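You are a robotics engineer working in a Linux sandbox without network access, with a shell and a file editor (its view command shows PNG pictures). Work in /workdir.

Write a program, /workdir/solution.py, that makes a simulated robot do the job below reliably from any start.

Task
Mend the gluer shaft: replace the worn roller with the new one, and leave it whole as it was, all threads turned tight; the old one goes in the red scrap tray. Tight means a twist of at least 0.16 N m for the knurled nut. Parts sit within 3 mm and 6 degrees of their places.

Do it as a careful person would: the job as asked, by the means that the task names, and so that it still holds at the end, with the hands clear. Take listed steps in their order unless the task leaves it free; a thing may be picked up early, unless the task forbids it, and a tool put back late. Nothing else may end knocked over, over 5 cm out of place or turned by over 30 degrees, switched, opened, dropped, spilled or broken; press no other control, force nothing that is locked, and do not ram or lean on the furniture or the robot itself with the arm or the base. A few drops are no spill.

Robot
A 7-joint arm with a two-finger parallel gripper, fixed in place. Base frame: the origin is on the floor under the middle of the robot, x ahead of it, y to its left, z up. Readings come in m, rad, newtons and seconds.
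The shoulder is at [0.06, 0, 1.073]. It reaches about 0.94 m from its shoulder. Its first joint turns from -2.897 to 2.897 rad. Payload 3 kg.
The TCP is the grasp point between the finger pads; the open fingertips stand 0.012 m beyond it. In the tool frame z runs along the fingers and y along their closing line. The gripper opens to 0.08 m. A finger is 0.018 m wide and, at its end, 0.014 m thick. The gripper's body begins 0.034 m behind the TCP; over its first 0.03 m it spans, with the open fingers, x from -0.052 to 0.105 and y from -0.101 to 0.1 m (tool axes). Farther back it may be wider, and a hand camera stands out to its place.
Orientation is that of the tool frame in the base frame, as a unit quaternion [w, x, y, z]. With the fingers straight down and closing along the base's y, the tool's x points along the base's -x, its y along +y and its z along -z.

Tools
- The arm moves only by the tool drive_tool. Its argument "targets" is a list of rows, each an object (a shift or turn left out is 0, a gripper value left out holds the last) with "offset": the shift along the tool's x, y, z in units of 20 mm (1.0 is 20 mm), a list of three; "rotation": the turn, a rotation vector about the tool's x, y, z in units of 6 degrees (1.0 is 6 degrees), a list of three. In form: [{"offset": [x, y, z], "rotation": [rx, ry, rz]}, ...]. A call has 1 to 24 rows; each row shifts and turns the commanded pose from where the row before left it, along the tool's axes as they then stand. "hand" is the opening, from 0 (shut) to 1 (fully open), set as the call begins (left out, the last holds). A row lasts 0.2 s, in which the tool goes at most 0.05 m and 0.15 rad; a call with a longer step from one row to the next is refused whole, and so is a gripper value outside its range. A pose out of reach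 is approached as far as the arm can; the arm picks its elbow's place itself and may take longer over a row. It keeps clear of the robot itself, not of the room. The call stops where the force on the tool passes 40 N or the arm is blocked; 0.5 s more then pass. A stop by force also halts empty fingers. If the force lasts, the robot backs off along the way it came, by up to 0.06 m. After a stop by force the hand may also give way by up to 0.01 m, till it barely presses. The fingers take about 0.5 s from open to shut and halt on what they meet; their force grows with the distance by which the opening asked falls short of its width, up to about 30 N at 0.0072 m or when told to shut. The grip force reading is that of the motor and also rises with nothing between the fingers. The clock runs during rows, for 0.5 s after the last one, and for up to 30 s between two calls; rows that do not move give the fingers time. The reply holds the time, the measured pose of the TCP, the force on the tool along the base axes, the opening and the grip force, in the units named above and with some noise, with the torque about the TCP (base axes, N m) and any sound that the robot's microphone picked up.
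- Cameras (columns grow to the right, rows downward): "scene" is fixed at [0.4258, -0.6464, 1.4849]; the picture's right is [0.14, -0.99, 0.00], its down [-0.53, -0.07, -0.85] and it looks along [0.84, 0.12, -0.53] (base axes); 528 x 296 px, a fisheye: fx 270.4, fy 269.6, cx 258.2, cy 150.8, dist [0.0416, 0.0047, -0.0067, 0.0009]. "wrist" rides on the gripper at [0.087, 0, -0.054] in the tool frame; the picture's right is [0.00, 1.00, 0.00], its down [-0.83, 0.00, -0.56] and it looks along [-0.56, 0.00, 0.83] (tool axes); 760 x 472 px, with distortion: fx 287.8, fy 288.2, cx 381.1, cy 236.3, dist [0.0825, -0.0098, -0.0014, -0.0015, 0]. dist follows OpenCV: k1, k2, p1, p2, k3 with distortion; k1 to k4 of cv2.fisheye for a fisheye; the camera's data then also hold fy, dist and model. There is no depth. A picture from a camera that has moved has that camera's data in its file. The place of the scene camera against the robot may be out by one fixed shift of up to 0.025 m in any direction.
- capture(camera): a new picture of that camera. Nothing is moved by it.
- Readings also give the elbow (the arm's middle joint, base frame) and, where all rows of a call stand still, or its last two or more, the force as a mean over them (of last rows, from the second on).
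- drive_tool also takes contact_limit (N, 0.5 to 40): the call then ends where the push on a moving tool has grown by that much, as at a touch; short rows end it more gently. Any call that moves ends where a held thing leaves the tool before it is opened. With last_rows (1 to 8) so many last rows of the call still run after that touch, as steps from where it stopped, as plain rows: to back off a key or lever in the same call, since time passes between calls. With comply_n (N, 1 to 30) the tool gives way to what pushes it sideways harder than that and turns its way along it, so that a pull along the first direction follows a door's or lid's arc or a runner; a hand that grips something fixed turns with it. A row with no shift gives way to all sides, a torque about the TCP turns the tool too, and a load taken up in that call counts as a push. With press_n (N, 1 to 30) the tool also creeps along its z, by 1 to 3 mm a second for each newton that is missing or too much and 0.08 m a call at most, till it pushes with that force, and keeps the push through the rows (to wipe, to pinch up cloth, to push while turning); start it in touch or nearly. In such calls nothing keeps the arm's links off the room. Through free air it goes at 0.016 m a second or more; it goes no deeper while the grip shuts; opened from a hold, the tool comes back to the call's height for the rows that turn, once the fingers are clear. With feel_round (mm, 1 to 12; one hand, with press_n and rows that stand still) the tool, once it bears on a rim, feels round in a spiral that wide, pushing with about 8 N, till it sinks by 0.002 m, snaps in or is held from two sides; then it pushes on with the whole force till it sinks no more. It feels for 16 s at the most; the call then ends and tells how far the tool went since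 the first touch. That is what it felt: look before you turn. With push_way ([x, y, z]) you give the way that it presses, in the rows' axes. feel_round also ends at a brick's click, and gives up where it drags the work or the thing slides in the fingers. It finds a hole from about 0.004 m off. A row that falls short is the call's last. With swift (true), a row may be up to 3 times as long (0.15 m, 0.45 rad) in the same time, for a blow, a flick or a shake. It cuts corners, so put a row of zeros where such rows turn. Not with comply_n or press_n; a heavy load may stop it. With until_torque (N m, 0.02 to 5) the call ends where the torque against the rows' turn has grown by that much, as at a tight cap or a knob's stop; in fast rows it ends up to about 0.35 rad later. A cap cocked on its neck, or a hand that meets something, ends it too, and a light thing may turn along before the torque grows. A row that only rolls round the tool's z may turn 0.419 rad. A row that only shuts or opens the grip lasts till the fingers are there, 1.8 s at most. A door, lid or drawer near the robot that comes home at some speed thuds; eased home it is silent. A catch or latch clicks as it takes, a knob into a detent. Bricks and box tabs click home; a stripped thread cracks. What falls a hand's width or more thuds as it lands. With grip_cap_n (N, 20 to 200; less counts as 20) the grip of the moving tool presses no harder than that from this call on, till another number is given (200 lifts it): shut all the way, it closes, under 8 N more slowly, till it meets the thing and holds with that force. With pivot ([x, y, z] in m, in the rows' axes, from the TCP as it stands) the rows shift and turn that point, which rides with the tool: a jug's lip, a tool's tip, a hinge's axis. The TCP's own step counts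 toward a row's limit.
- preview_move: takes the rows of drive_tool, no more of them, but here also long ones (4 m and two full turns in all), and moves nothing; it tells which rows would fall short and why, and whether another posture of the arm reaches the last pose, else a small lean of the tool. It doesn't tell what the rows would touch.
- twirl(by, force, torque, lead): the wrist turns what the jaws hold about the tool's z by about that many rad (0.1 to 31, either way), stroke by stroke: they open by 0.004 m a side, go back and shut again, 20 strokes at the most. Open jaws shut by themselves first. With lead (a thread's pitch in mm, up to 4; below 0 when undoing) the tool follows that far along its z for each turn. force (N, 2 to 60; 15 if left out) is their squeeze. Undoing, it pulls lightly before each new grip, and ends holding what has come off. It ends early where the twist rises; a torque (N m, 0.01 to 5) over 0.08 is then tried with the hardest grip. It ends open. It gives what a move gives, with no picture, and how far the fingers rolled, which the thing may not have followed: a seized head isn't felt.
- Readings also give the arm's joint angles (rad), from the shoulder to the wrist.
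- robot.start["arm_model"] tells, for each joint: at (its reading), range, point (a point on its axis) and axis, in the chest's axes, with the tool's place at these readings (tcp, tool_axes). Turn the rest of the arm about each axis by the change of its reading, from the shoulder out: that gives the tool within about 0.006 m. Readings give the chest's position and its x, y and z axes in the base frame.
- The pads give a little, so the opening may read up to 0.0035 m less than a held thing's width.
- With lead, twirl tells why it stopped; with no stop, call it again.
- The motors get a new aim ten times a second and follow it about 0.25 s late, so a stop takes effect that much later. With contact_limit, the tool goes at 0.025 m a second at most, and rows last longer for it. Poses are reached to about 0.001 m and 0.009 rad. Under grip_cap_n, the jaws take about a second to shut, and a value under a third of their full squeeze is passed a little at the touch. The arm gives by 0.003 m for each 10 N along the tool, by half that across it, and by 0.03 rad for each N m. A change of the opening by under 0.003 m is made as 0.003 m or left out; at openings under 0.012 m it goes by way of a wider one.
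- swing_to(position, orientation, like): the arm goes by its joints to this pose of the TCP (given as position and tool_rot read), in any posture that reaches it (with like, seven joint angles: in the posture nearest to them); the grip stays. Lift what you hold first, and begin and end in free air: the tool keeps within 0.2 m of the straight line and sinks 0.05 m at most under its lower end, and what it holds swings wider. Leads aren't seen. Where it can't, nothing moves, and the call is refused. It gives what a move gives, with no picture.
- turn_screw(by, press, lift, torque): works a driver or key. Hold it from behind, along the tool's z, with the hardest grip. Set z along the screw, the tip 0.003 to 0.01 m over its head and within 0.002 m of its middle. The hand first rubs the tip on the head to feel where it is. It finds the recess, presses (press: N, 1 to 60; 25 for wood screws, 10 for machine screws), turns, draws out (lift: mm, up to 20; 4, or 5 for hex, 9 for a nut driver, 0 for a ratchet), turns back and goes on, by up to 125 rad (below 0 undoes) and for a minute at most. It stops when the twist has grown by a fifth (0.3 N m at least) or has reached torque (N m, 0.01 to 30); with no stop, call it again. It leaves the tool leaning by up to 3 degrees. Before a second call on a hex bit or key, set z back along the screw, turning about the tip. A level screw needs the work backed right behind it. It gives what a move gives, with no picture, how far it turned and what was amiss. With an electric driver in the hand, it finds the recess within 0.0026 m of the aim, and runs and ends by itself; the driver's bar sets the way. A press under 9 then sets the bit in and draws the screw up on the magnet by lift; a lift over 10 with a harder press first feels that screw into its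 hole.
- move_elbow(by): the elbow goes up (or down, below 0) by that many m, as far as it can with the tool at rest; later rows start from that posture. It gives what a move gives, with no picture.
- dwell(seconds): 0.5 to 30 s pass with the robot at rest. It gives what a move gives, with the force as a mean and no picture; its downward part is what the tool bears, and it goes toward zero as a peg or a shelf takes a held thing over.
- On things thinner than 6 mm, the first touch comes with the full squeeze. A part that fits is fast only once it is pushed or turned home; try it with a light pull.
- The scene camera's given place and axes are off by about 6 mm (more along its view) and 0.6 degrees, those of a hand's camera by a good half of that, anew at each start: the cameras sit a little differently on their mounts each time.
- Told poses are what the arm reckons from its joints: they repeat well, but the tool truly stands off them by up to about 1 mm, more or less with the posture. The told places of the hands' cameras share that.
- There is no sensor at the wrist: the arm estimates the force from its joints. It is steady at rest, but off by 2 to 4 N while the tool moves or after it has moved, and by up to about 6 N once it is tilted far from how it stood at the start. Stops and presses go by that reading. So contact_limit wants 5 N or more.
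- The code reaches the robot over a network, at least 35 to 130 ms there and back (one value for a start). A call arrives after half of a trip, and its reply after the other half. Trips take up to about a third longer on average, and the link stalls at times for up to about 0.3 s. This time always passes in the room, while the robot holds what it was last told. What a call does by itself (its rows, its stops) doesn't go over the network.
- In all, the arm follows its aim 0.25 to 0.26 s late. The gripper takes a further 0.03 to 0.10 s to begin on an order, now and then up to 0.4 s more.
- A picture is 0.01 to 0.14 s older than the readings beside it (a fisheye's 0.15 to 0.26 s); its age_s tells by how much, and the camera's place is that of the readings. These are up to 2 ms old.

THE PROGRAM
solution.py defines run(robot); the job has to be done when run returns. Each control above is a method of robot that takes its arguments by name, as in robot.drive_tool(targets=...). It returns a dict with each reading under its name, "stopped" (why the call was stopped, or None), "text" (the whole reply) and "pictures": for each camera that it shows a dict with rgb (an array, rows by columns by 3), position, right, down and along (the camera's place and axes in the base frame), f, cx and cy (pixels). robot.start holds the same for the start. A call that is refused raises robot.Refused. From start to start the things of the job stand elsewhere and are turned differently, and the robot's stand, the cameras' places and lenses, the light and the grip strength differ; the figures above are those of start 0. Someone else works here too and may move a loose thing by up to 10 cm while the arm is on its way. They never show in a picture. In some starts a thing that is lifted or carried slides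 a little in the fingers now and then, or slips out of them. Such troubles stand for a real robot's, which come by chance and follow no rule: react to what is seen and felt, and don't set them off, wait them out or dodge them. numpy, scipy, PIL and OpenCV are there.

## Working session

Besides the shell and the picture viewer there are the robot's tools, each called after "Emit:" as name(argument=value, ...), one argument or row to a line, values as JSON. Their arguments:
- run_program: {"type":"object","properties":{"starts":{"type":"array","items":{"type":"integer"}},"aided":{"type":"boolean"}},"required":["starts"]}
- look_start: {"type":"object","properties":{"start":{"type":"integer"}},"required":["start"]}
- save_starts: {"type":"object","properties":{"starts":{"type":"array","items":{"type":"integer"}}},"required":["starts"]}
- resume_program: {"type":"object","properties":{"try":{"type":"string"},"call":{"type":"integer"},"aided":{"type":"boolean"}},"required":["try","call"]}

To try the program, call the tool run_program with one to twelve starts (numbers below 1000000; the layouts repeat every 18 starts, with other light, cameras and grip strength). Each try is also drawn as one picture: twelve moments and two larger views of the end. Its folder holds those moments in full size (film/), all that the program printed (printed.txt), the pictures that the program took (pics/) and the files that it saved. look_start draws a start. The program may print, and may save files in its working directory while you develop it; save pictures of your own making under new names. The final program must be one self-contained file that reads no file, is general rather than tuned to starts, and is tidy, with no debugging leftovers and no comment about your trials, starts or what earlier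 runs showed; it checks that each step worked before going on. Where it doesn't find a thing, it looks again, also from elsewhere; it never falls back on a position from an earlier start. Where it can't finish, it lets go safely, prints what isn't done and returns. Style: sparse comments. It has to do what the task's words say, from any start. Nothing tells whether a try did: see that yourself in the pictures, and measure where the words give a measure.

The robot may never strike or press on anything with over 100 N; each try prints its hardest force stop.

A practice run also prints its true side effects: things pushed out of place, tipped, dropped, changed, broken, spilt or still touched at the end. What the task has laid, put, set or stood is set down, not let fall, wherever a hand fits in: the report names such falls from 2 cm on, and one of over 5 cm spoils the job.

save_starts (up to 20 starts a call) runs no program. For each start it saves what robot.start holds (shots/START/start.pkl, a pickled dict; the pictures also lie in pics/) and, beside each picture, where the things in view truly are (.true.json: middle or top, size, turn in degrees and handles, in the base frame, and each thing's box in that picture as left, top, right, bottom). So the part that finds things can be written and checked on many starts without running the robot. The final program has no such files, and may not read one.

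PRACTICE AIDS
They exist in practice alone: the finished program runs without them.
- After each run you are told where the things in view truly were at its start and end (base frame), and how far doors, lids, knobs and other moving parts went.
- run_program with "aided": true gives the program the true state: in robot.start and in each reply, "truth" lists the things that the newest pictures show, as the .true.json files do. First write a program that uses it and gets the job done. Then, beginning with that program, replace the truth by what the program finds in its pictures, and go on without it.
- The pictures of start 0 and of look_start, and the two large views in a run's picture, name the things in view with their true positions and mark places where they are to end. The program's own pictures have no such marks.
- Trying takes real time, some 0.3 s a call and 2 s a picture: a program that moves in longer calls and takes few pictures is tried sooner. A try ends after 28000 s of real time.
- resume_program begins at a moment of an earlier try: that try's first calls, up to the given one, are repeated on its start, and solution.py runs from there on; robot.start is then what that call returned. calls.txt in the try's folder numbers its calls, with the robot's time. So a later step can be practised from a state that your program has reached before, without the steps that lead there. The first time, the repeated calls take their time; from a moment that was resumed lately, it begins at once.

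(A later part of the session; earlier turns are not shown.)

```bash
cd /workdir; cat src/e_job.py
```

```text
# ---------------------------------------------------------------- the job

LEANS = 0.0, 0.2, 0.35, -0.2, 0.5, 0.73
DEEP_LEAN = 0.73  # lets the hand's body pass the shaft's tip while the fingers hold the seated roller
SWEEP = MOST_TURN - LEAST_TURN
THREAD_START = 0.0105  # the nut's height over its seat where the thread lets go of it

# offset: from the TCP to the part's top, and twist: the turn of its hexagon, both as at yaw 0.
Hold = namedtuple('Hold', 'offset twist lean tilt')


class Job:
    def __init__(self, robot):
        self.robot, self.arm = robot, Arm(robot)
        self.wood, self.mount = None, np.zeros(6)
        self.bench = self.hold = self.carried = None
        self.todo = [('find the shaft', self.survey), ('take off the nut', lambda: self.set_aside(NUT)),
                     ('take off the sleeve', lambda: self.set_aside(SLEEVE)), ('scrap the worn roller', self.scrap),
                     ('fit the new roller', lambda: self.refit(NEW)), ('put back the sleeve', lambda: self.refit(SLEEVE)),
                     ('put back the nut', lambda: self.refit(NUT)), ('tighten the nut', self.tighten),
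                     ('check the scrap tray', self.check_tray)]

    def mend(self):
        while self.todo:
            self.persist(self.todo[0][1])
            del self.todo[0]

    def persist(self, step):
        for attempt in range(10):
            try:
                if attempt:
                    self.recover()
                return step()
            except Mishap as mishap:
                trouble = mishap
                print(f'Trying again: {mishap}.')
        raise Stuck(trouble)

    def recover(self):
        """Back away, and see whether a part that has slipped is on the shaft."""
        part, near = self.carried, self.arm.point
        if not self.arm.held:
            self.arm.rest(8)
            self.arm.open(self.arm.state['grip_width'] + 0.008)
        if self.bench:
            self.rise()
        if part and not self.arm.held:
            if apart(near, self.bench.foot) < 0.03 and self.gap(part) is not None:
                self.bench.fitted.append(part)
            self.carried = None

    def finish(self):
        """Set down what is held and lift the hand clear."""
        try:
            if self.arm.held:
                self.park()
        except (Mishap, self.robot.Refused):
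            if self.arm.held:
                self.arm.feel(self.arm.pose._replace(point=at_height(self.arm.point, self.bench.z)), 6)
        self.arm.open(self.arm.state['grip_width'] + 0.008)
        if self.bench:
            self.arm.go(raised(self.arm.pose, self.transit + 0.03))

    # ------------------------------------------------------------ looking

    def look(self):
        return View(self.robot.capture(camera='wrist')['pictures']['wrist'], self.wood, self.mount)

    def look_past_fingers(self, view=None):
        view = view or self.look()
        for box in hand_boxes(self.arm.state['grip_width'])[:6]:
            view.hide(self.arm.point + corners(box) @ self.arm.axes.T)
        return view

    def scan(self):
        """Take a picture; note how the held part sits and where the loose things are."""
        view, part = self.look(), self.arm.held
        if part:
            to_base = turned(self.arm.pose.yaw * UP)
            face = find_held(view, part, self.arm.point + to_base @ self.hold.offset)
            if face:
                self.hold = Hold((face.top - self.arm.point) @ to_base, face.yaw - self.arm.pose.yaw, self.hold.lean,
                                 np.linalg.norm(face.tilt))
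            view.hide(cylinder(self.arm.point + to_base @ self.hold.offset, part.radius, -part.height, 0))
        return self.bench.scan(self.look_past_fingers(view), part)

    def survey(self):
        arm, first = self.arm, bearing(np.array(self.robot.start['position']))
        for swing in 0, 0.5, -0.5, 1.0, -1.0, 1.5, -1.5:
            arm.move(Pose(SHOULDER + 0.42 * heading(first + swing) + 0.08 * UP, first + swing), hand=1.0)
            self.wood = None
            views = [self.look_past_fingers()]
            self.wood, foot = views[0].wood, find_stand(views[0])
            if foot is not None:
                arm.move(Pose(foot - 0.12 * heading(bearing(foot)) + 0.38 * UP, bearing(foot), 0.25))
                views.append(self.look_past_fingers())
                foot = find_stand(views[1])
            if foot is not None:
                break
        else:
            raise Stuck('the shaft is nowhere to be seen')

        over = Pose(foot + (SHAFT_TIP + 0.055) * UP, bearing(foot))
        arm.move(over)
        arm.square(over)
        for turn in -1.55, 1.55, 3.1, 0:
            arm.move(over._replace(yaw=over.yaw + turn), turn=ROLL)
            views.append(self.look_past_fingers())
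        foot, yaw, _, share = calibrate(views[2:], foot, plate_yaw(views[2:], foot), 0.01)
        if share > 0.4:
            foot, yaw, mount, share = calibrate(views[2:], self.touch_tip(foot), yaw, 0.0002)
        if share < 0.45:
            raise Mishap('the stand is not as it should look')
        self.mount = mount
        for view in views:
            view.remount(mount)
        self.bench = Bench(Place(foot, yaw), find_card(views[:2], foot), views)
        self.transit, self.lowest = foot[2] + SHAFT_TIP + 0.045, foot[2] + SHAFT_TIP - 0.032
        for view in views:
            self.bench.scan(view)

    def touch_tip(self, foot):
        """Feel for the shaft's tip with shut fingers; gives the foot at its true height."""
        arm, tip = self.arm, Pose(foot + (SHAFT_TIP + 0.012) * UP, bearing(foot))
        arm.move(raised(tip, tip.point[2] + 0.025), hand=0.0)
        heights = []
        while len(heights) < 2 or abs(heights[-1] - heights[-2]) > 0.001:
            if len(heights) > 4 or arm.feel(tip._replace(point=tip.point - 0.02 * UP), 6) < 0.002:
                raise Mishap("the shaft's tip could not be felt")
            heights.append(arm.point[2])
            arm.move(tip._replace(point=at_height(tip.point, heights[-1] + 0.008)))
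        arm.move(raised(tip, heights[-1] + 0.033), hand=1.0)
        return at_height(foot, heights[-1] - 0.012 - SHAFT_TIP)

    def search(self, thing, near):
        """Look from one place after another until a loose part or the tray is seen."""
        bench, side = self.bench, bearing(self.bench.foot)
        if not self.arm.held:
            self.rise()
            self.arm.open(0.08)
        areas = [bench.foot + 0.22 * heading(side + turn) for turn in (3.14, 1.3, -1.3)] + [bench.foot]
        for area, turn in [(near, turn) for turn in (0, 1.6, 3.1)] + [(area, turn) for turn in (0, 1.6) for area in areas]:
            point = at_radius(at_height(area - 0.06 * heading(bearing(area) + turn), bench.z + 0.25), 0.4, 0.75)
            if self.travel(Pose(point, bearing(point) + turn, self.hold.lean if self.arm.held else 0)):
                if thing in self.scan():
                    return
        raise Stuck(f'the {"tray" if thing is TRAY else thing.name} is nowhere to be seen')

    def gap(self, part):
        """How far over its seat a part sits on the shaft; None if it isn't there."""
        for turn in 0, 0, 1.6:
            if apart(self.arm.point, self.bench.foot) < 0.01:
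                gap = find_on_shaft(self.look(), part, self.bench.foot)
                if gap is not None:
                    return gap
            self.over_shaft(turn, opening=0.08)
        return find_on_shaft(self.look(), part, self.bench.foot)

    # ------------------------------------------------------------ getting about

    def rise(self):
        if self.arm.point[2] < self.transit - 0.003:
            self.arm.move(raised(self.arm.pose, self.transit), step=0.03)

    def travel(self, goal):
        """Go over everything to a pose at or above goal; False if there is no way."""
        self.rise()
        start, over, obstacles = self.arm.pose, raised(goal, self.transit), self.bench.obstacles()
        routes = [[over]]
        for z in self.transit, self.transit + 0.1:
            routes.append([raised(pose._replace(point=at_radius(pose.point, 0.45, 0.6)), z) for pose in (start, over)] + [over])
        least = min(0.012, *(clearance(pose, 0.08, obstacles) - 0.002 for pose in (start, over)))
        for route in routes:
            path = [pose for leg in zip([start] + route, route) for pose in between(*leg, 12)]
            if all(clearance(pose, 0.08, obstacles) >= least for pose in path) and self.arm.reaches(route + [goal]):
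                for pose in route:
                    self.arm.move(pose)
                return True
        return False

    def over_shaft(self, turn=0.0, opening=None):
        pose = Pose(at_height(self.bench.foot, self.transit), bearing(self.bench.foot) + turn)
        if not self.arm.is_at(pose):
            if not self.travel(pose):
                raise Mishap('there is no way to the shaft')
            if abs(turn) < 0.6:
                self.arm.square(pose)
        if opening and abs(self.arm.state['grip_width'] - opening) > 0.003:
            self.arm.open(opening)

    def options(self, part, top, lean, stack=True):
        """Poses and openings with which the hand fits round a part whose top is there, the best first."""
        obstacles = self.bench.obstacles(part, stack)
        obstacles = obstacles[np.argsort(np.linalg.norm(obstacles - top - 0.05 * UP, axis=1))[:900]]
        swept = np.vstack([obstacles - z * UP for z in (0, 0.025, 0.06, 0.11)])
        options = []
        for turn, slack in product(np.linspace(LEAST_TURN + 0.1, MOST_TURN - 0.05, 28), (0.02, 0.008)):
            pose = self.pose_at(part, top, bearing(top) + turn, lean)
            opening = min(0.08, 2 * part.radius + slack)
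            body = np.vstack([corners(box) for box in hand_boxes(opening)[6:]]) @ tool_axes(pose.yaw, lean)[2]
            spare = min(spare_reach(pose), spare_reach(raised(pose, self.transit)))
            if spare < 0 or pose.point[2] + body.min() < self.bench.z + 0.008:
                continue
            room = clearance(pose, opening, swept)
            if room > 0.0025:
                usual = 2.35 if lean > 0.4 else 0.0
                cost = 0.15 * abs(turn - usual) - 60 * min(room, 0.02) - 20 * min(spare, 0.025) - 15 * slack
                options.append((cost, pose, opening))
        return [option[1:] for option in sorted(options, key=lambda option: option[0])]

    def pose_at(self, part, top, yaw, lean):
        """The pose that grips a part whose top is there, or that brings the held one there."""
        if self.arm.held is part:
            return Pose(top - turned(yaw * UP) @ self.hold.offset, yaw, lean)
        point = top - part.height / 2 * UP - part.rise * tool_axes(yaw, lean)[:, 2]
        tips = 0.012 * np.cos(lean) + 0.009 * abs(np.sin(lean)) + 0.0006
        return raised(Pose(point, yaw, lean), top[2] - part.height + tips)

    def approach(self, part, top, leans, stack=True):
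        """Travel to above the best of the options, and give it."""
        for lean in leans:
            for pose, opening in self.options(part, top, lean, stack)[:8]:
                if self.travel(pose):
                    return pose, opening
        return None, None

    # ------------------------------------------------------------ picking up and setting down

    def grip(self, part, pose, top, hexagon=0.0):
        if self.arm.feel(pose, 8) > 0.004:
            raise Mishap(f'the hand met something on its way to the {part.name}')
        self.arm.shut_on(part)
        self.arm.held = self.carried = part
        self.hold = Hold((top - pose.point) @ turned(pose.yaw * UP), hexagon - pose.yaw, pose.lean, 0.0)
        self.bench.loose.pop(part, None)
        if part in self.bench.fitted:
            self.bench.fitted.remove(part)

    def top_of(self, part):
        top = self.bench.loose[part].top
        level = self.bench.level(top) + part.height
        return top if top[2] > level + 0.005 else at_height(top, level)

    def pick(self, part, leans):
        """Lift a part off the bench, with one of these leans if the hand fits so."""
        arm, bench = self.arm, self.bench
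        for _ in range(6):
            if part not in bench.loose:
                self.search(part, arm.point)
            top = self.top_of(part)
            pose, opening = self.approach(part, top, [*leans, *(lean for lean in LEANS if lean not in leans)])
            if pose is None:
                self.search(part, top)
                raise Mishap(f'the hand does not fit round the {part.name}')
            for z in None, pose.point[2] + 0.04:
                if z:
                    arm.move(raised(self.pose_at(part, self.top_of(part), pose.yaw, pose.lean), z), hand=opening / 0.08)
                elif arm.state['grip_width'] < opening - 0.003:
                    arm.open(opening)
                if part not in self.scan():
                    self.search(part, top)
                    break
                if apart(self.top_of(part), top) > (0.004 if z else 0.008):
                    break
                top = self.top_of(part)
            else:
                self.grip(part, self.pose_at(part, top, pose.yaw, pose.lean), top, bench.loose[part].yaw)
                return self.rise()
        raise Mishap(f'the {part.name} could not be picked up')

    def fetch(self, part, leans):
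        """Get a part into the hand, upright and with one of these leans; it is gripped anew if need be."""
        for _ in range(3):
            if self.arm.held is part and self.hold.lean in leans and self.hold.tilt < 0.045:
                return
            if self.arm.held:
                self.park()
            self.pick(part, leans)
        raise Mishap(f'the {part.name} could not be gripped the right way')

    def set_down(self, pose, opening, foot):
        arm, part = self.arm, self.arm.held
        top = foot + part.height * UP
        pose = self.pose_at(part, top - 0.0015 * UP, pose.yaw, pose.lean)
        arm.move(raised(pose, pose.point[2] + 0.035))
        if arm.feel(pose, 6) > 0.009:
            raise Mishap(f'something is in the way of the {part.name}')
        arm.open(opening)
        self.bench.loose[part], self.carried = Face(top, 0.0, np.zeros(3), 0.0), None
        self.rise()
        if part not in self.scan():
            self.search(part, top)

    def park(self):
        """Set the held part down on a free spot of the bench."""
        part = self.arm.held
        for spot in self.bench.free_spots()[:25]:
            if self.bench.room_at(spot) > 0.055:
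                pose, opening = self.approach(part, spot + part.height * UP, [self.hold.lean])
                if pose is not None:
                    self.scan()
                    if self.bench.room_at(spot) > 0.045:
                        return self.set_down(pose, opening, spot)
        raise Mishap(f'there is no room for the {part.name}')

    # ------------------------------------------------------------ taking apart

    def stroke(self, gap, start, angle, force=200):
        """Turn the nut once by the wrist, following its thread. Gives the gap that it should have now."""
        arm = self.arm
        arm.move(self.nut_pose(gap, start), turn=ROLL)
        arm.shut_on(NUT, force)
        gap = min(gap + angle * PITCH / TURN, THREAD_START)
        arm.go(self.nut_pose(gap, start + angle), turn=ROLL)
        arm.open(0.052)
        return gap

    def nut_pose(self, gap, turn):
        foot = self.bench.foot
        return Pose(foot + (NUT.seat + NUT.height / 2 + 0.003 + gap) * UP, bearing(foot) + turn)

    def reach_nut(self, gap):
        self.over_shaft(opening=0.056)
        if self.arm.feel(self.nut_pose(gap, 0.0), 8) > 0.004:
            raise Mishap('the hand met something on its way to the nut')
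        self.arm.move(self.nut_pose(gap, 0.0))

    def unscrew(self, gap):
        self.reach_nut(gap)
        for _ in range(int(np.ceil(max(THREAD_START + 0.0005 - gap, 0.001) / (SWEEP * PITCH / TURN)))):
            gap = self.stroke(gap, LEAST_TURN, SWEEP)
        self.arm.move(self.nut_pose(gap, 0.0), turn=ROLL)
        gap = self.gap(NUT)
        if gap is None or gap < THREAD_START - 0.0012:
            raise Mishap('the nut is still on its thread')
        return gap

    def take_off(self, part, gap):
        """Grip a part on the shaft and lift it clear."""
        arm, foot = self.arm, self.bench.foot
        top = foot + (part.seat + part.height + gap) * UP
        pose = self.pose_at(part, top, bearing(foot), 0.0)
        if pose.point[2] < self.lowest:
            self.over_shaft(opening=0.08)
            pose, _ = self.approach(part, top, [DEEP_LEAN], stack=False)
            if pose is None:
                raise Stuck(f'the hand does not fit round the {part.name}')
            arm.move(raised(pose, foot[2] + SHAFT_TIP))
        elif part is not NUT or arm.point[2] > self.transit - 0.01:
            self.over_shaft(opening=0.08)
            arm.move(raised(pose, foot[2] + SHAFT_TIP + 0.02))
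        self.grip(part, pose, top)
        if part is NUT and arm.feel(raised(pose, pose.point[2] + 0.008), 10) > 0.002:
            arm.go(pose)
            arm.open(0.052)
            raise Mishap('the nut is still on its thread')
        clear = pose.point[2] + SHAFT_TIP - part.seat - gap + 0.003
        arm.move(raised(pose, max(clear, arm.point[2])), step=0.008, comply_n=4)
        arm.move(raised(pose, self.transit))

    def free(self, part):
        """Take a part off the shaft if it is still there."""
        if part in self.bench.fitted:
            gap = self.gap(part)
            if gap is None:
                raise Mishap(f'the {part.name} is not to be seen on the shaft')
            self.take_off(part, self.unscrew(gap) if part is NUT else gap)

    def set_aside(self, part):
        self.free(part)
        if not self.arm.held:
            self.search(part, self.arm.point)
            if not self.bench.in_tray(self.bench.loose[part].top):
                return
            self.pick(part, LEANS)
        self.park()

    def scrap(self):
        bench = self.bench

        def inside():
            return bench.tray.point + 0.004 * UP

        if bench.tray is None:
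            self.search(TRAY, bench.foot)
        self.free(WORN)
        for _ in range(6):
            top = inside() + WORN.height * UP
            pose = None
            if self.arm.held:
                pose, opening = self.approach(WORN, top, [self.hold.lean])
            if pose is None:
                if self.arm.held:
                    self.park()
                self.pick(WORN, [lean for lean in LEANS if self.options(WORN, top, lean)])
            elif TRAY not in self.scan():
                self.search(TRAY, top)
            elif apart(inside(), top) < 0.004:
                self.set_down(pose, opening, inside())
                if bench.in_tray(bench.loose[WORN].top):
                    return
        raise Mishap('the worn roller is not in the tray')

    def check_tray(self):
        self.search(WORN, self.bench.tray.point)
        if not self.bench.in_tray(self.bench.loose[WORN].top):
            self.scrap()

    # ------------------------------------------------------------ putting together

    def thread_on(self, part):
        """Lower the held part over the shaft as far as the hand can follow it, and let go."""
        arm, foot = self.arm, self.bench.foot
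        self.over_shaft()
        self.scan()
        if self.hold.tilt > 0.045:
            raise Mishap(f'the {part.name} has tilted in the fingers')
        yaw = bearing(foot)
        if part.hexed:
            yaw += wrap(self.bench.stand.yaw - self.hold.twist - yaw, TURN / 6)
            self.over_shaft(yaw - bearing(foot))
            self.scan()
            yaw += wrap(self.bench.stand.yaw - self.hold.twist - yaw, TURN / 6)

        def with_foot_at(height):
            return self.pose_at(part, foot + (height + part.height) * UP, yaw, 0.0)

        rim, through = (SHAFT_TIP, SHAFT_TIP - 0.004) if part is NUT else (NUT.seat - 0.001, NUT.seat - 0.005)
        arm.move(with_foot_at(SHAFT_TIP + 0.008))
        if arm.feel(with_foot_at(rim + 0.003), 8) > 0.003:
            raise Mishap(f"the {part.name} met the shaft's tip")
        for wiggle in 0, 0.06, -0.06, 0.13, -0.13:
            if wiggle:
                arm.move(with_foot_at(rim + 0.002)._replace(yaw=yaw + wiggle))
            arm.press(6 if part is NUT else 10)
            if arm.point[2] < with_foot_at(through).point[2]:
                break
        else:
            raise Mishap(f'the {part.name} does not slide onto the shaft')
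        if part is not NUT:
            z = max(with_foot_at(part.seat - 0.002).point[2], self.lowest)
            arm.feel(Pose(at_height(arm.point, z), arm.pose.yaw), 12)
        arm.open(2 * part.radius + 0.016)
        self.bench.fitted.append(part)
        self.carried = None
        if part is not NUT:
            arm.move(raised(arm.pose, foot[2] + SHAFT_TIP + 0.015), hand=1.0)

    def push_home(self, part):
        """Press the roller down with the fingertips, one on each side of the shaft."""
        self.over_shaft(opening=0.032)
        self.arm.feel(Pose(at_height(self.bench.foot, self.lowest - 0.002), self.arm.pose.yaw), 20)
        self.over_shaft(opening=0.08)

    def refit(self, part):
        if part not in self.bench.fitted:
            self.fetch(part, [0.0])
            self.thread_on(part)
        gap = self.gap(part)
        if gap is None:
            self.bench.fitted.remove(part)
            raise Mishap(f'the {part.name} is not on the shaft')
        if gap > (THREAD_START + 0.003 if part is NUT else 0.0025):
            if part.hexed and gap < 0.016:
                self.push_home(part)
            else:
                self.take_off(part, gap)
            raise Mishap(f'the {part.name} has not gone home')

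    def tighten(self):
        gap = self.gap(NUT)
        if gap is None:
            return self.refit(NUT)
        self.reach_nut(gap)
        for _ in range(10):
            # Whole strokes stop well short of the seat; the rest is done by feel.
            angle = 0.9 * gap * TURN / PITCH - 1.6
            if angle < 0.7:
                break
            count = int(np.ceil(angle / SWEEP))
            for _ in range(1 if gap > THREAD_START - 0.001 else count):
                gap = self.stroke(gap - 0.0003, MOST_TURN, -angle / count, 30) + 0.0003
            gap = self.gap(NUT)
            if gap is None:
                raise Mishap('the nut is not on the shaft')
            if self.arm.point[2] > self.transit - 0.01:
                self.reach_nut(gap)
        else:
            raise Mishap('the nut does not run down its thread')
        twists = []
        for force in 30, 30, 200, 200:
            twists.append(self.snug(force))
            if twists[-1] > 0.35 or sum(twist > 0.2 for twist in twists) > 1:
                break
        else:
            raise Mishap('the nut does not come tight')
        gap = self.gap(NUT)
        if gap is None or gap > 0.0012:
            raise Mishap('the nut is not down on its seat')

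    def snug(self, force):
        """Turn the nut on in small steps until it resists. Gives the twist that falls away on letting go."""
        arm = self.arm

        def turn_to(turn):
            arm.go(self.nut_pose(0.0, turn))
            return arm.twist

        turns = np.arange(MOST_TURN - 0.3, LEAST_TURN, -0.09)
        arm.move(self.nut_pose(0.0, turns[0]), turn=ROLL)
        idle = np.mean([turn_to(turn) for turn in turns[1:7]])
        arm.shut_on(NUT, force)
        twists = [0.0] * 3
        for turn in turns[7:]:
            twists.append(turn_to(turn) - idle)
            if twists[-1] > 0.45 or np.mean(twists[-4:]) > 0.28:
                break
        arm.rest(3)
        loaded = arm.twist
        arm.open(0.052)
        arm.rest(3)
        return loaded - arm.twist


def run(robot):
    job = Job(robot)
    try:
        job.mend()
    except (Stuck, robot.Refused) as trouble:
        print(f'Stopped: {trouble}. Not done: {", ".join(name for name, _ in job.todo)}.')
    try:
        job.finish()
    except (Mishap, robot.Refused) as trouble:
        print(f'The hand is not clear: {trouble}.')
    if not job.todo:
        print('The new roller is on the shaft, the nut is tight and the worn roller is in the scrap tray.')
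```

```bash
cd /workdir; cat src/b_vision.py
```

```text
# ---------------------------------------------------------------- seeing

class View:
    """A wrist picture. Its tones are brightness and the two colour values, all against the wood."""

    def __init__(self, picture, wood=None, mount=np.zeros(6)):
        self.lens = picture
        self.remount(mount)
        rgb = picture['rgb'].astype(np.float32)
        log = np.log(cv2.GaussianBlur(rgb, (0, 0), 0.7) + 4)
        self.wood = self.commonest_brown(log) if wood is None else wood
        log -= self.wood
        self.rgb = cv2.GaussianBlur(rgb, (0, 0), 0.6) / np.exp(self.wood)
        self.tones = np.dstack([log[..., 1], log[..., 0] - log[..., 1], log[..., 2] - log[..., 1]])
        self.open = np.ones(rgb.shape[:2], np.float32)

    @staticmethod
    def commonest_brown(log):
        log = log[::4, ::4].reshape(-1, 3)
        colour = log[:, ::2] - log[:, 1:2]
        middle = np.array([0.2, -0.27])
        for reach in 0.2, 0.12, 0.07, 0.07:
            distance = np.linalg.norm(colour - middle, axis=1)
            near = distance <= max(reach, distance.min())
            middle = np.median(colour[near], 0)
        return (np.median(log[near, 1]) + np.array([middle[0], 0, middle[1]])).astype(np.float32)

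    def remount(self, mount):
        axes = np.array([self.lens['right'], self.lens['down'], self.lens['along']]).T
        self.eye = self.lens['position'] + axes @ mount[:3]
        self.axes = axes @ turned(mount[3:])

    def project(self, points):
        local = (points - self.eye) @ self.axes
        depth = np.maximum(local[..., 2], 1e-3)
        x, y = np.clip(local[..., 0] / depth, -2, 2), np.clip(local[..., 1] / depth, -2, 2)
        k1, k2, p1, p2 = self.lens['dist'][:4]
        r2 = x * x + y * y
        gain = 1 + k1 * r2 + k2 * r2 * r2
        u = x * gain + 2 * p1 * x * y + p2 * (r2 + 2 * x * x)
        v = y * gain + 2 * p2 * x * y + p1 * (r2 + 2 * y * y)
        return np.stack([self.lens['cx'] + self.lens['f'] * u, self.lens['cy'] + self.lens['fy'] * v], -1)

    def on_level(self, pixel, z):
        matrix = np.array([[self.lens['f'], 0, self.lens['cx']], [0, self.lens['fy'], self.lens['cy']], [0, 0, 1]])
        ray = self.axes @ np.append(cv2.undistortPoints(np.float64([[pixel]]), matrix, self.lens['dist']), 1)
        return self.eye + ray * (z - self.eye[2]) / min(ray[2], -0.05)

    def hull(self, points):
        return cv2.convexHull(self.project(points).round().astype(np.int32))

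    def hide(self, points):
        outline = self.hull(points)
        cv2.fillConvexPoly(self.open, outline, 0)
        cv2.polylines(self.open, [outline], True, 0, 12)

    @staticmethod
    def read(image, pixels):
        grid = pixels.astype(np.float32).reshape(len(pixels), -1, 2)
        return cv2.remap(image, grid, None, cv2.INTER_LINEAR).reshape(pixels.shape[:-1] + image.shape[2:])

    def sample(self, points):
        pixels = self.project(points)
        return self.read(self.tones, pixels), self.read(self.open, pixels) > 0.99

    def edges(self, points, outward, contrast, reach):
        """Near each point, the strongest drop of a mix of red, green and blue in the outward direction."""
        pixels = self.project(points)
        along = self.project(points + 1e-4 * np.cross(outward, UP)) - pixels
        normal = along[:, ::-1] * [1, -1] / np.maximum(np.linalg.norm(along, axis=1, keepdims=True), 1e-9)
        normal *= np.sign(((self.project(points + 1e-4 * outward) - pixels) * normal).sum(1, keepdims=True))
        steps = np.arange(-reach - 1.5, reach + 1.6, 0.5)
        lines = pixels[:, None] + steps[:, None] * normal[:, None]
        profile = self.read(self.rgb, lines) @ np.array(contrast, float)
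        drop = profile[:, :-4] - profile[:, 4:]
        best = np.argmax(drop[:, 1:-1] * np.exp(-0.3 * (steps[3:-3] / reach) ** 2), 1) + 1
        a, b, c = (drop[np.arange(len(best)), best + k] for k in (-1, 0, 1))
        shift = steps[best + 2] + 0.25 * (a - c) / np.minimum(a - 2 * b + c, -1e-6)
        found = (b > 0.04) & (b >= a) & (b >= c) & (self.read(self.open, lines)[np.arange(len(best)), best + 2] > 0.99)
        return found, (pixels + shift[:, None] * normal)[found], normal[found]


def like(tones, colour, spread):
    return np.exp(-((tones[..., 1] - colour[0]) ** 2 + (tones[..., 2] - colour[1]) ** 2) / (2 * spread ** 2))


def fit(model, start, doubt, reaches):
    """Move a model's outlines onto the edges in the pictures. Gives its values and the share of points that fit."""
    start, doubt = np.array(start, float), np.array(doubt, float)
    x = np.zeros(len(start))
    for reach in reaches:
        seen = [view.edges(points, outward, contrast, reach) for view, points, outward, contrast in model(start + x * doubt)]

        def misfit(x):
            return np.concatenate([((view.project(points[found]) - pixels) * normal).sum(1)
                                   for (view, points, _, _), (found, pixels, normal) in zip(model(start + x * doubt), seen)])

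        scale = max(0.4, reach / 5)

        def cost(x):
            miss = misfit(x)
            return np.concatenate([np.sign(miss) * scale * np.sqrt(np.log1p((miss / scale) ** 2)), 0.5 * x])

        x = least_squares(cost, x, diff_step=None, ftol=1e-4, xtol=1e-4, max_nfev=25).x
    return start + x * doubt, np.sum(np.abs(misfit(x)) < 1.2) / sum(len(found) for found, _, _ in seen)


def box_sides(centre, yaw, size):
    """Points along the four sides of a rectangle, and the outward direction at each."""
    side = np.repeat(np.arange(4), 20)
    outward, along = heading(yaw + side * TURN / 4), heading(yaw + (side + 1) * TURN / 4)
    half = np.array(size)[:, None]
    return centre + half[side % 2] * outward + np.tile(np.linspace(-0.8, 0.8, 20), 4)[:, None] * half[1 - side % 2] * along, outward


def rim_outline(view, part, top, axes=np.eye(3)):
    """A roller's hub, or the silhouette of the nut or sleeve."""
    outward = heading((np.arange(60) + 0.5) * TURN / 60) @ axes.T
    if part.hexed:
        return view, top + part.face * outward, outward, (0, 0, 1)
    near = outward @ (view.eye - top) > part.face
    if part is NUT:
        return view, top + part.face * outward - np.outer(near, part.height * axes[:, 2]), outward, (0, 1, -1)
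    return view, top + part.face * outward - np.outer(near, part.height * axes[:, 2]), outward, (-1, 0, 1)


def bore_outline(view, part, top, yaw, axes):
    angle = (np.arange(60) + 0.5) * TURN / 60
    normal = np.round(angle / (TURN / 6)) * TURN / 6 if part.hexed else angle
    rim = heading(angle + yaw) / np.cos(angle - normal)[:, None]
    return view, top + part.bore * rim @ axes.T, -heading(normal + yaw) @ axes.T, (0.4, 0.4, 0.2)


Face = namedtuple('Face', 'top yaw tilt share')
Place = namedtuple('Place', 'point yaw')


def fit_face(view, part, top, doubt_z=1e-5, doubt_tilt=1e-5):
    """Exact middle of a top face, the turn of its hexagon, its tilt, and how well it fits."""
    def model(x):
        axes = turned([x[4], x[5], 0])
        return [rim_outline(view, part, x[:3], axes), bore_outline(view, part, x[:3], x[3], axes)]

    angle = np.arange(72) * TURN / 72
    x = np.concatenate([top, [0, 0, 0]])
    for reaches in (5, 3), (3, 2):
        ring = x[:3] + 1.08 * part.bore * heading(angle) @ turned([x[4], x[5], 0]).T
        x[3] = np.angle(view.sample(ring)[0][:, 0] @ np.exp(6j * angle)) / 6 if part.hexed else 0
        x, share = fit(model, x, [0.004, 0.004, doubt_z, 0.2, doubt_tilt, doubt_tilt], reaches)
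    return Face(x[:3], x[3], np.array([x[4], x[5], 0]), share)


def band(image, inner, outer, pixel):
    """Mean of an image over a ring round each of its points."""
    span = np.arange(-int(outer / pixel), int(outer / pixel) + 1) * pixel
    radius = np.hypot(span, span[:, None])
    ring = ((radius >= inner) & (radius <= outer)).astype(np.float32)
    return cv2.filter2D(image.astype(np.float32), -1, ring / ring.sum(), borderType=cv2.BORDER_CONSTANT)


def level_grid(centre, half, pixel):
    span = np.arange(-half, half + pixel / 2, pixel)
    return centre + np.stack(np.broadcast_arrays(span, span[:, None], 0), -1)


def face_scores(view, part, grid, pixel):
    """How much each point of a level grid looks like the middle of the part's top face, up to 1."""
    tones, clear = view.sample(grid)
    inner, outer = part.bore * (1.16 if part.hexed else 1) + 0.001, part.face - 0.001
    face = like(tones, NUT.colour, 0.2) if part is NUT else like(tones, PALE, 0.13)
    bright = band(tones[..., 0], inner, outer, pixel)
    rough = np.sqrt(np.maximum(band(tones[..., 0] ** 2, inner, outer, pixel) - bright ** 2, 0))
    step = bright - band(tones[..., 0], 0, part.bore - 0.0015, pixel)
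    score = band(face * clear, inner, outer, pixel) * np.clip(step / (0.25 + 2 * rough), 0, 1)
    if part.hexed:
        tyre = band((tones[..., 1] > 0.07) * clear, part.face + 0.0015, part.radius - 0.001, pixel)
        return score * np.clip(2 * tyre - 0.4, 0, 1)
    beyond = band(face * (tones[..., 0] > bright - 0.25), part.face + 0.0012, part.face + 0.0035, pixel)
    tyre = band(tones[..., 1] > 0.12, 0.0215, 0.027, pixel) if part is SLEEVE else 0
    return score * np.clip(1.5 - 1.6 * beyond, 0, 1) * np.clip(1.6 - 1.6 * tyre, 0, 1)


def blotchy(view, top):
    """Whether a roller's tyre is patchy with wear, not of one even colour."""
    tones, clear = view.sample(np.array([circle(top, radius, 72) for radius in (0.0215, 0.023, 0.0245)]))
    bright = tones[..., 0].mean(0)
    patches = np.abs(bright - sum(np.roll(bright, k) for k in range(-6, 7)) / 13)[clear.all(0)]
    return len(patches) > 0 and np.median(patches) > 0.02


def likely_tops(view, part, centre, half, least, possible=lambda points: True):
    grid = level_grid(centre, half + 0.03, 0.002)
    score = face_scores(view, part, grid, 0.002) * (apart(grid, centre) <= 1.42 * half) * possible(grid)
    tops = []
    while len(tops) < 3 and score.max() > least:
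        tops.append(grid[np.unravel_index(np.argmax(score), score.shape)])
        score *= apart(grid, tops[-1]) > 0.02
    return tops


def find_standing(view, part, centre, half, possible):
    """The top face of a part that stands on the bench within half of centre, or None."""
    best = None
    for top in likely_tops(view, part, centre + part.height * UP, half, 0.15, possible):
        close = np.linalg.norm(top - view.eye) < 0.17
        face = fit_face(view, part, top, 0.003 if close else 1e-5, 0.03 if close else 1e-5)
        if part.hexed and blotchy(view, face.top) != (part is WORN):
            continue
        match = face_scores(view, part, level_grid(face.top, 0.03, 0.001), 0.001)[29:32, 29:32].max()
        if match * face.share > (best.share if best else 0.3):
            best = face._replace(share=match * face.share)
    return best


def find_held(view, part, top):
    """The top face of the part in the fingers, which should be near top, or None."""
    faces = [fit_face(view, part, start, 0.005, 0.1) for start in [top] + likely_tops(view, part, top, 0.016, 0.05)]
    best = max(faces, key=lambda face: face.share)
    return best if best.share > 0.45 else None


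def find_on_shaft(view, part, foot):
    """How far over its seat the part sits as the topmost one on the shaft, or None."""
    def model(top):
        rim = rim_outline(view, part, top)
        if part is not SLEEVE:
            return [rim]
        bore = bore_outline(view, part, top, 0, np.eye(3))
        far = rim[2] @ (view.eye - top) < 0
        return [(view, rim[1][far], rim[2][far], rim[3]), (view, bore[1][~far], bore[2][~far], bore[3])]

    seated = foot + (part.seat + part.height) * UP
    best = (0.3 if part is NUT else 0.5), None
    for gap in np.arange(0, SHAFT_TIP - part.seat + 0.002, 0.003):
        face = view.sample(circle(seated + gap * UP, part.face - 0.003))[0]
        if like(face, NUT.colour if part is NUT else PALE, 0.25).mean() < 0.45:
            continue
        top, share = fit(model, seated + gap * UP, [0.0004, 0.0004, 0.003], (6, 3, 2))
        if part.hexed:
            share *= np.mean(view.sample(circle(top, 0.023))[0][:, 1] > 0.07)
        if share > best[0] and apart(top, foot) < 0.003 and top[2] > seated[2] - 0.003:
            best = share, top[2] - seated[2]
    return best[1]


def blobs(mask, least):
    count, labels, stats, middles = cv2.connectedComponentsWithStats(mask.astype(np.uint8))
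    order = sorted(range(1, count), key=lambda k: -stats[k, cv2.CC_STAT_AREA])
    return [(middles[k], labels == k) for k in order[:8] if stats[k, cv2.CC_STAT_AREA] >= least]


def find_stand(view):
    """Foot of the shaft: under a yellow nut, a blue plate of the right size with wood all round it."""
    best = 0.15, None
    for pixel, _ in blobs(like(view.tones, NUT.colour, 0.2) * view.open > 0.6, 40):
        for drop in np.arange(0.08, 0.7, 0.004):
            nut = view.on_level(pixel, view.eye[2] - drop)
            foot = nut - (NUT.seat + 0.011) * UP
            rings = [circle(nut, 0.014), circle(nut, 0.029), circle(foot + 0.01 * UP, 0.044), circle(foot, 0.095)]
            tones, clear = view.sample(np.array(rings))
            yellow = like(tones, NUT.colour, 0.25).mean(1)
            score = yellow[0] * (1 - yellow[1]) * (like(tones[2], BLUE, 0.25) * clear[2]).mean()
            score *= (like(tones[3], WOOD, 0.1) * clear[3]).mean()
            best = max(best, (score, foot), key=lambda pair: pair[0])
    return best[1]


def plate_yaw(views, foot):
    """The plate's long axis, from its two ears and its four corners."""
    angle = np.arange(120) * TURN / 120
    ears = square = 0
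    for view in views:
        tones, clear = view.sample(np.array([circle(foot + 0.01 * UP, r, 120) for r in (0.06, 0.066)]))
        square += (like(tones, BLUE, 0.25) * clear).sum(0) @ np.exp(4j * angle)
        tones, clear = view.sample(np.array([circle(foot + 0.005 * UP, r, 120) for r in (0.06, 0.074)]))
        ears += (like(tones, PALE, 0.12) * (tones[..., 0] < 0) * clear).sum(0) @ np.exp(2j * angle)
    yaw = np.angle(-square) / 4
    return yaw if (ears * np.exp(-2j * yaw)).real > 0 else yaw + TURN / 4


def calibrate(views, foot, yaw, doubt_z, reaches=(24, 14, 9, 5, 3, 2)):
    """Fit the shaft's foot, the plate's turn and the camera's error on its mount to views from several sides."""
    def in_sight(view):
        ray = (box_sides(foot, yaw, PLATE)[0] - view.eye)[:, :2]
        nearest = np.clip(ray @ (foot - view.eye)[:2] / (ray * ray).sum(1), 0, 1)
        return apart(view.eye[:2] + nearest[:, None] * ray, foot[:2]) > 0.034

    def model(x):
        points, outward = box_sides(x[:3] + PLATE[2] * UP, x[3], PLATE)
        outlines = []
        for view, seen in zip(views, sights):
            view.remount(x[4:])
            outlines.append((view, points[seen], outward[seen], (-1, 0, 1)))
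            outlines.append(rim_outline(view, NUT, x[:3] + (NUT.seat + NUT.height) * UP))
        return outlines

    sights = [in_sight(view) for view in views]
    doubt = [0.01, 0.01, doubt_z, 0.1, 0.003, 0.003, 0.006, 0.005, 0.005, 0.005]
    x, share = fit(model, np.concatenate([foot, [yaw], np.zeros(6)]), doubt, reaches)
    model(x)
    return x[:3], x[3], x[4:], share


def find_tray(view, bench):
    def model(x):
        points, outward = box_sides(at_height(x, bench), x[2], TRAY)
        far = ((view.eye - points) * outward).sum(1, keepdims=True) < 0
        return [(view, points + np.where(far, TRAY[2] * UP, 0.004 * UP - 0.001 * outward), outward, (1, -1, 0))]

    for pixel, blob in blobs((like(view.tones, RED, 0.22) > 0.5) & (view.tones[..., 1] > 0.42) & (view.open > 0), 300):
        grid = level_grid(view.on_level(pixel, bench + 0.015), 0.12, 0.002)
        inside = view.read(blob.astype(np.float32), view.project(grid)) > 0.5
        if inside.sum() < 1000:
            continue
        box = cv2.boxPoints(cv2.minAreaRect(np.float32(grid[inside][:, :2])))
        long = max(box[1] - box[0], box[2] - box[1], key=np.linalg.norm)
        x, share = fit(model, [*box.mean(0), np.arctan2(long[1], long[0])], [0.02, 0.02, 0.3], (12, 6, 4))
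        if share > 0.4:
            return Place(at_height(x, bench), x[2])
    return None


def find_card(views, foot):
    """The middle of the instruction card's lower edge and the way that it leans, or None."""
    best = 25, None
    along, depth = np.arange(-0.55, 0.55, 0.005), np.arange(0.05, 0.5, 0.005)
    for angle in np.arange(0, TURN, 0.03):
        grid = foot + depth[:, None, None] * heading(angle) + along[:, None] * heading(angle + TURN / 4)
        edge = 0
        for view in views:
            tones, clear = view.sample(grid)
            wood, paper = (like(tones, WOOD, 0.1) > 0.5) & clear, (like(tones, PALE, 0.08) > 0.5) & clear
            edge = edge + (wood[:-3] & paper[3:] & (tones[3:, :, 0] > tones[:-3, :, 0] + 0.25))
        row = np.argmax(edge.sum(1))
        if edge[row].sum() > best[0]:
            run = along[np.convolve(edge[row] > 0, np.ones(7), 'same') > 4]
            if len(run):
                middle = foot + depth[row + 1] * heading(angle) + (run[0] + run[-1]) / 2 * heading(angle + TURN / 4)
                best = edge[row].sum(), Place(middle, angle)
    return best[1]
```

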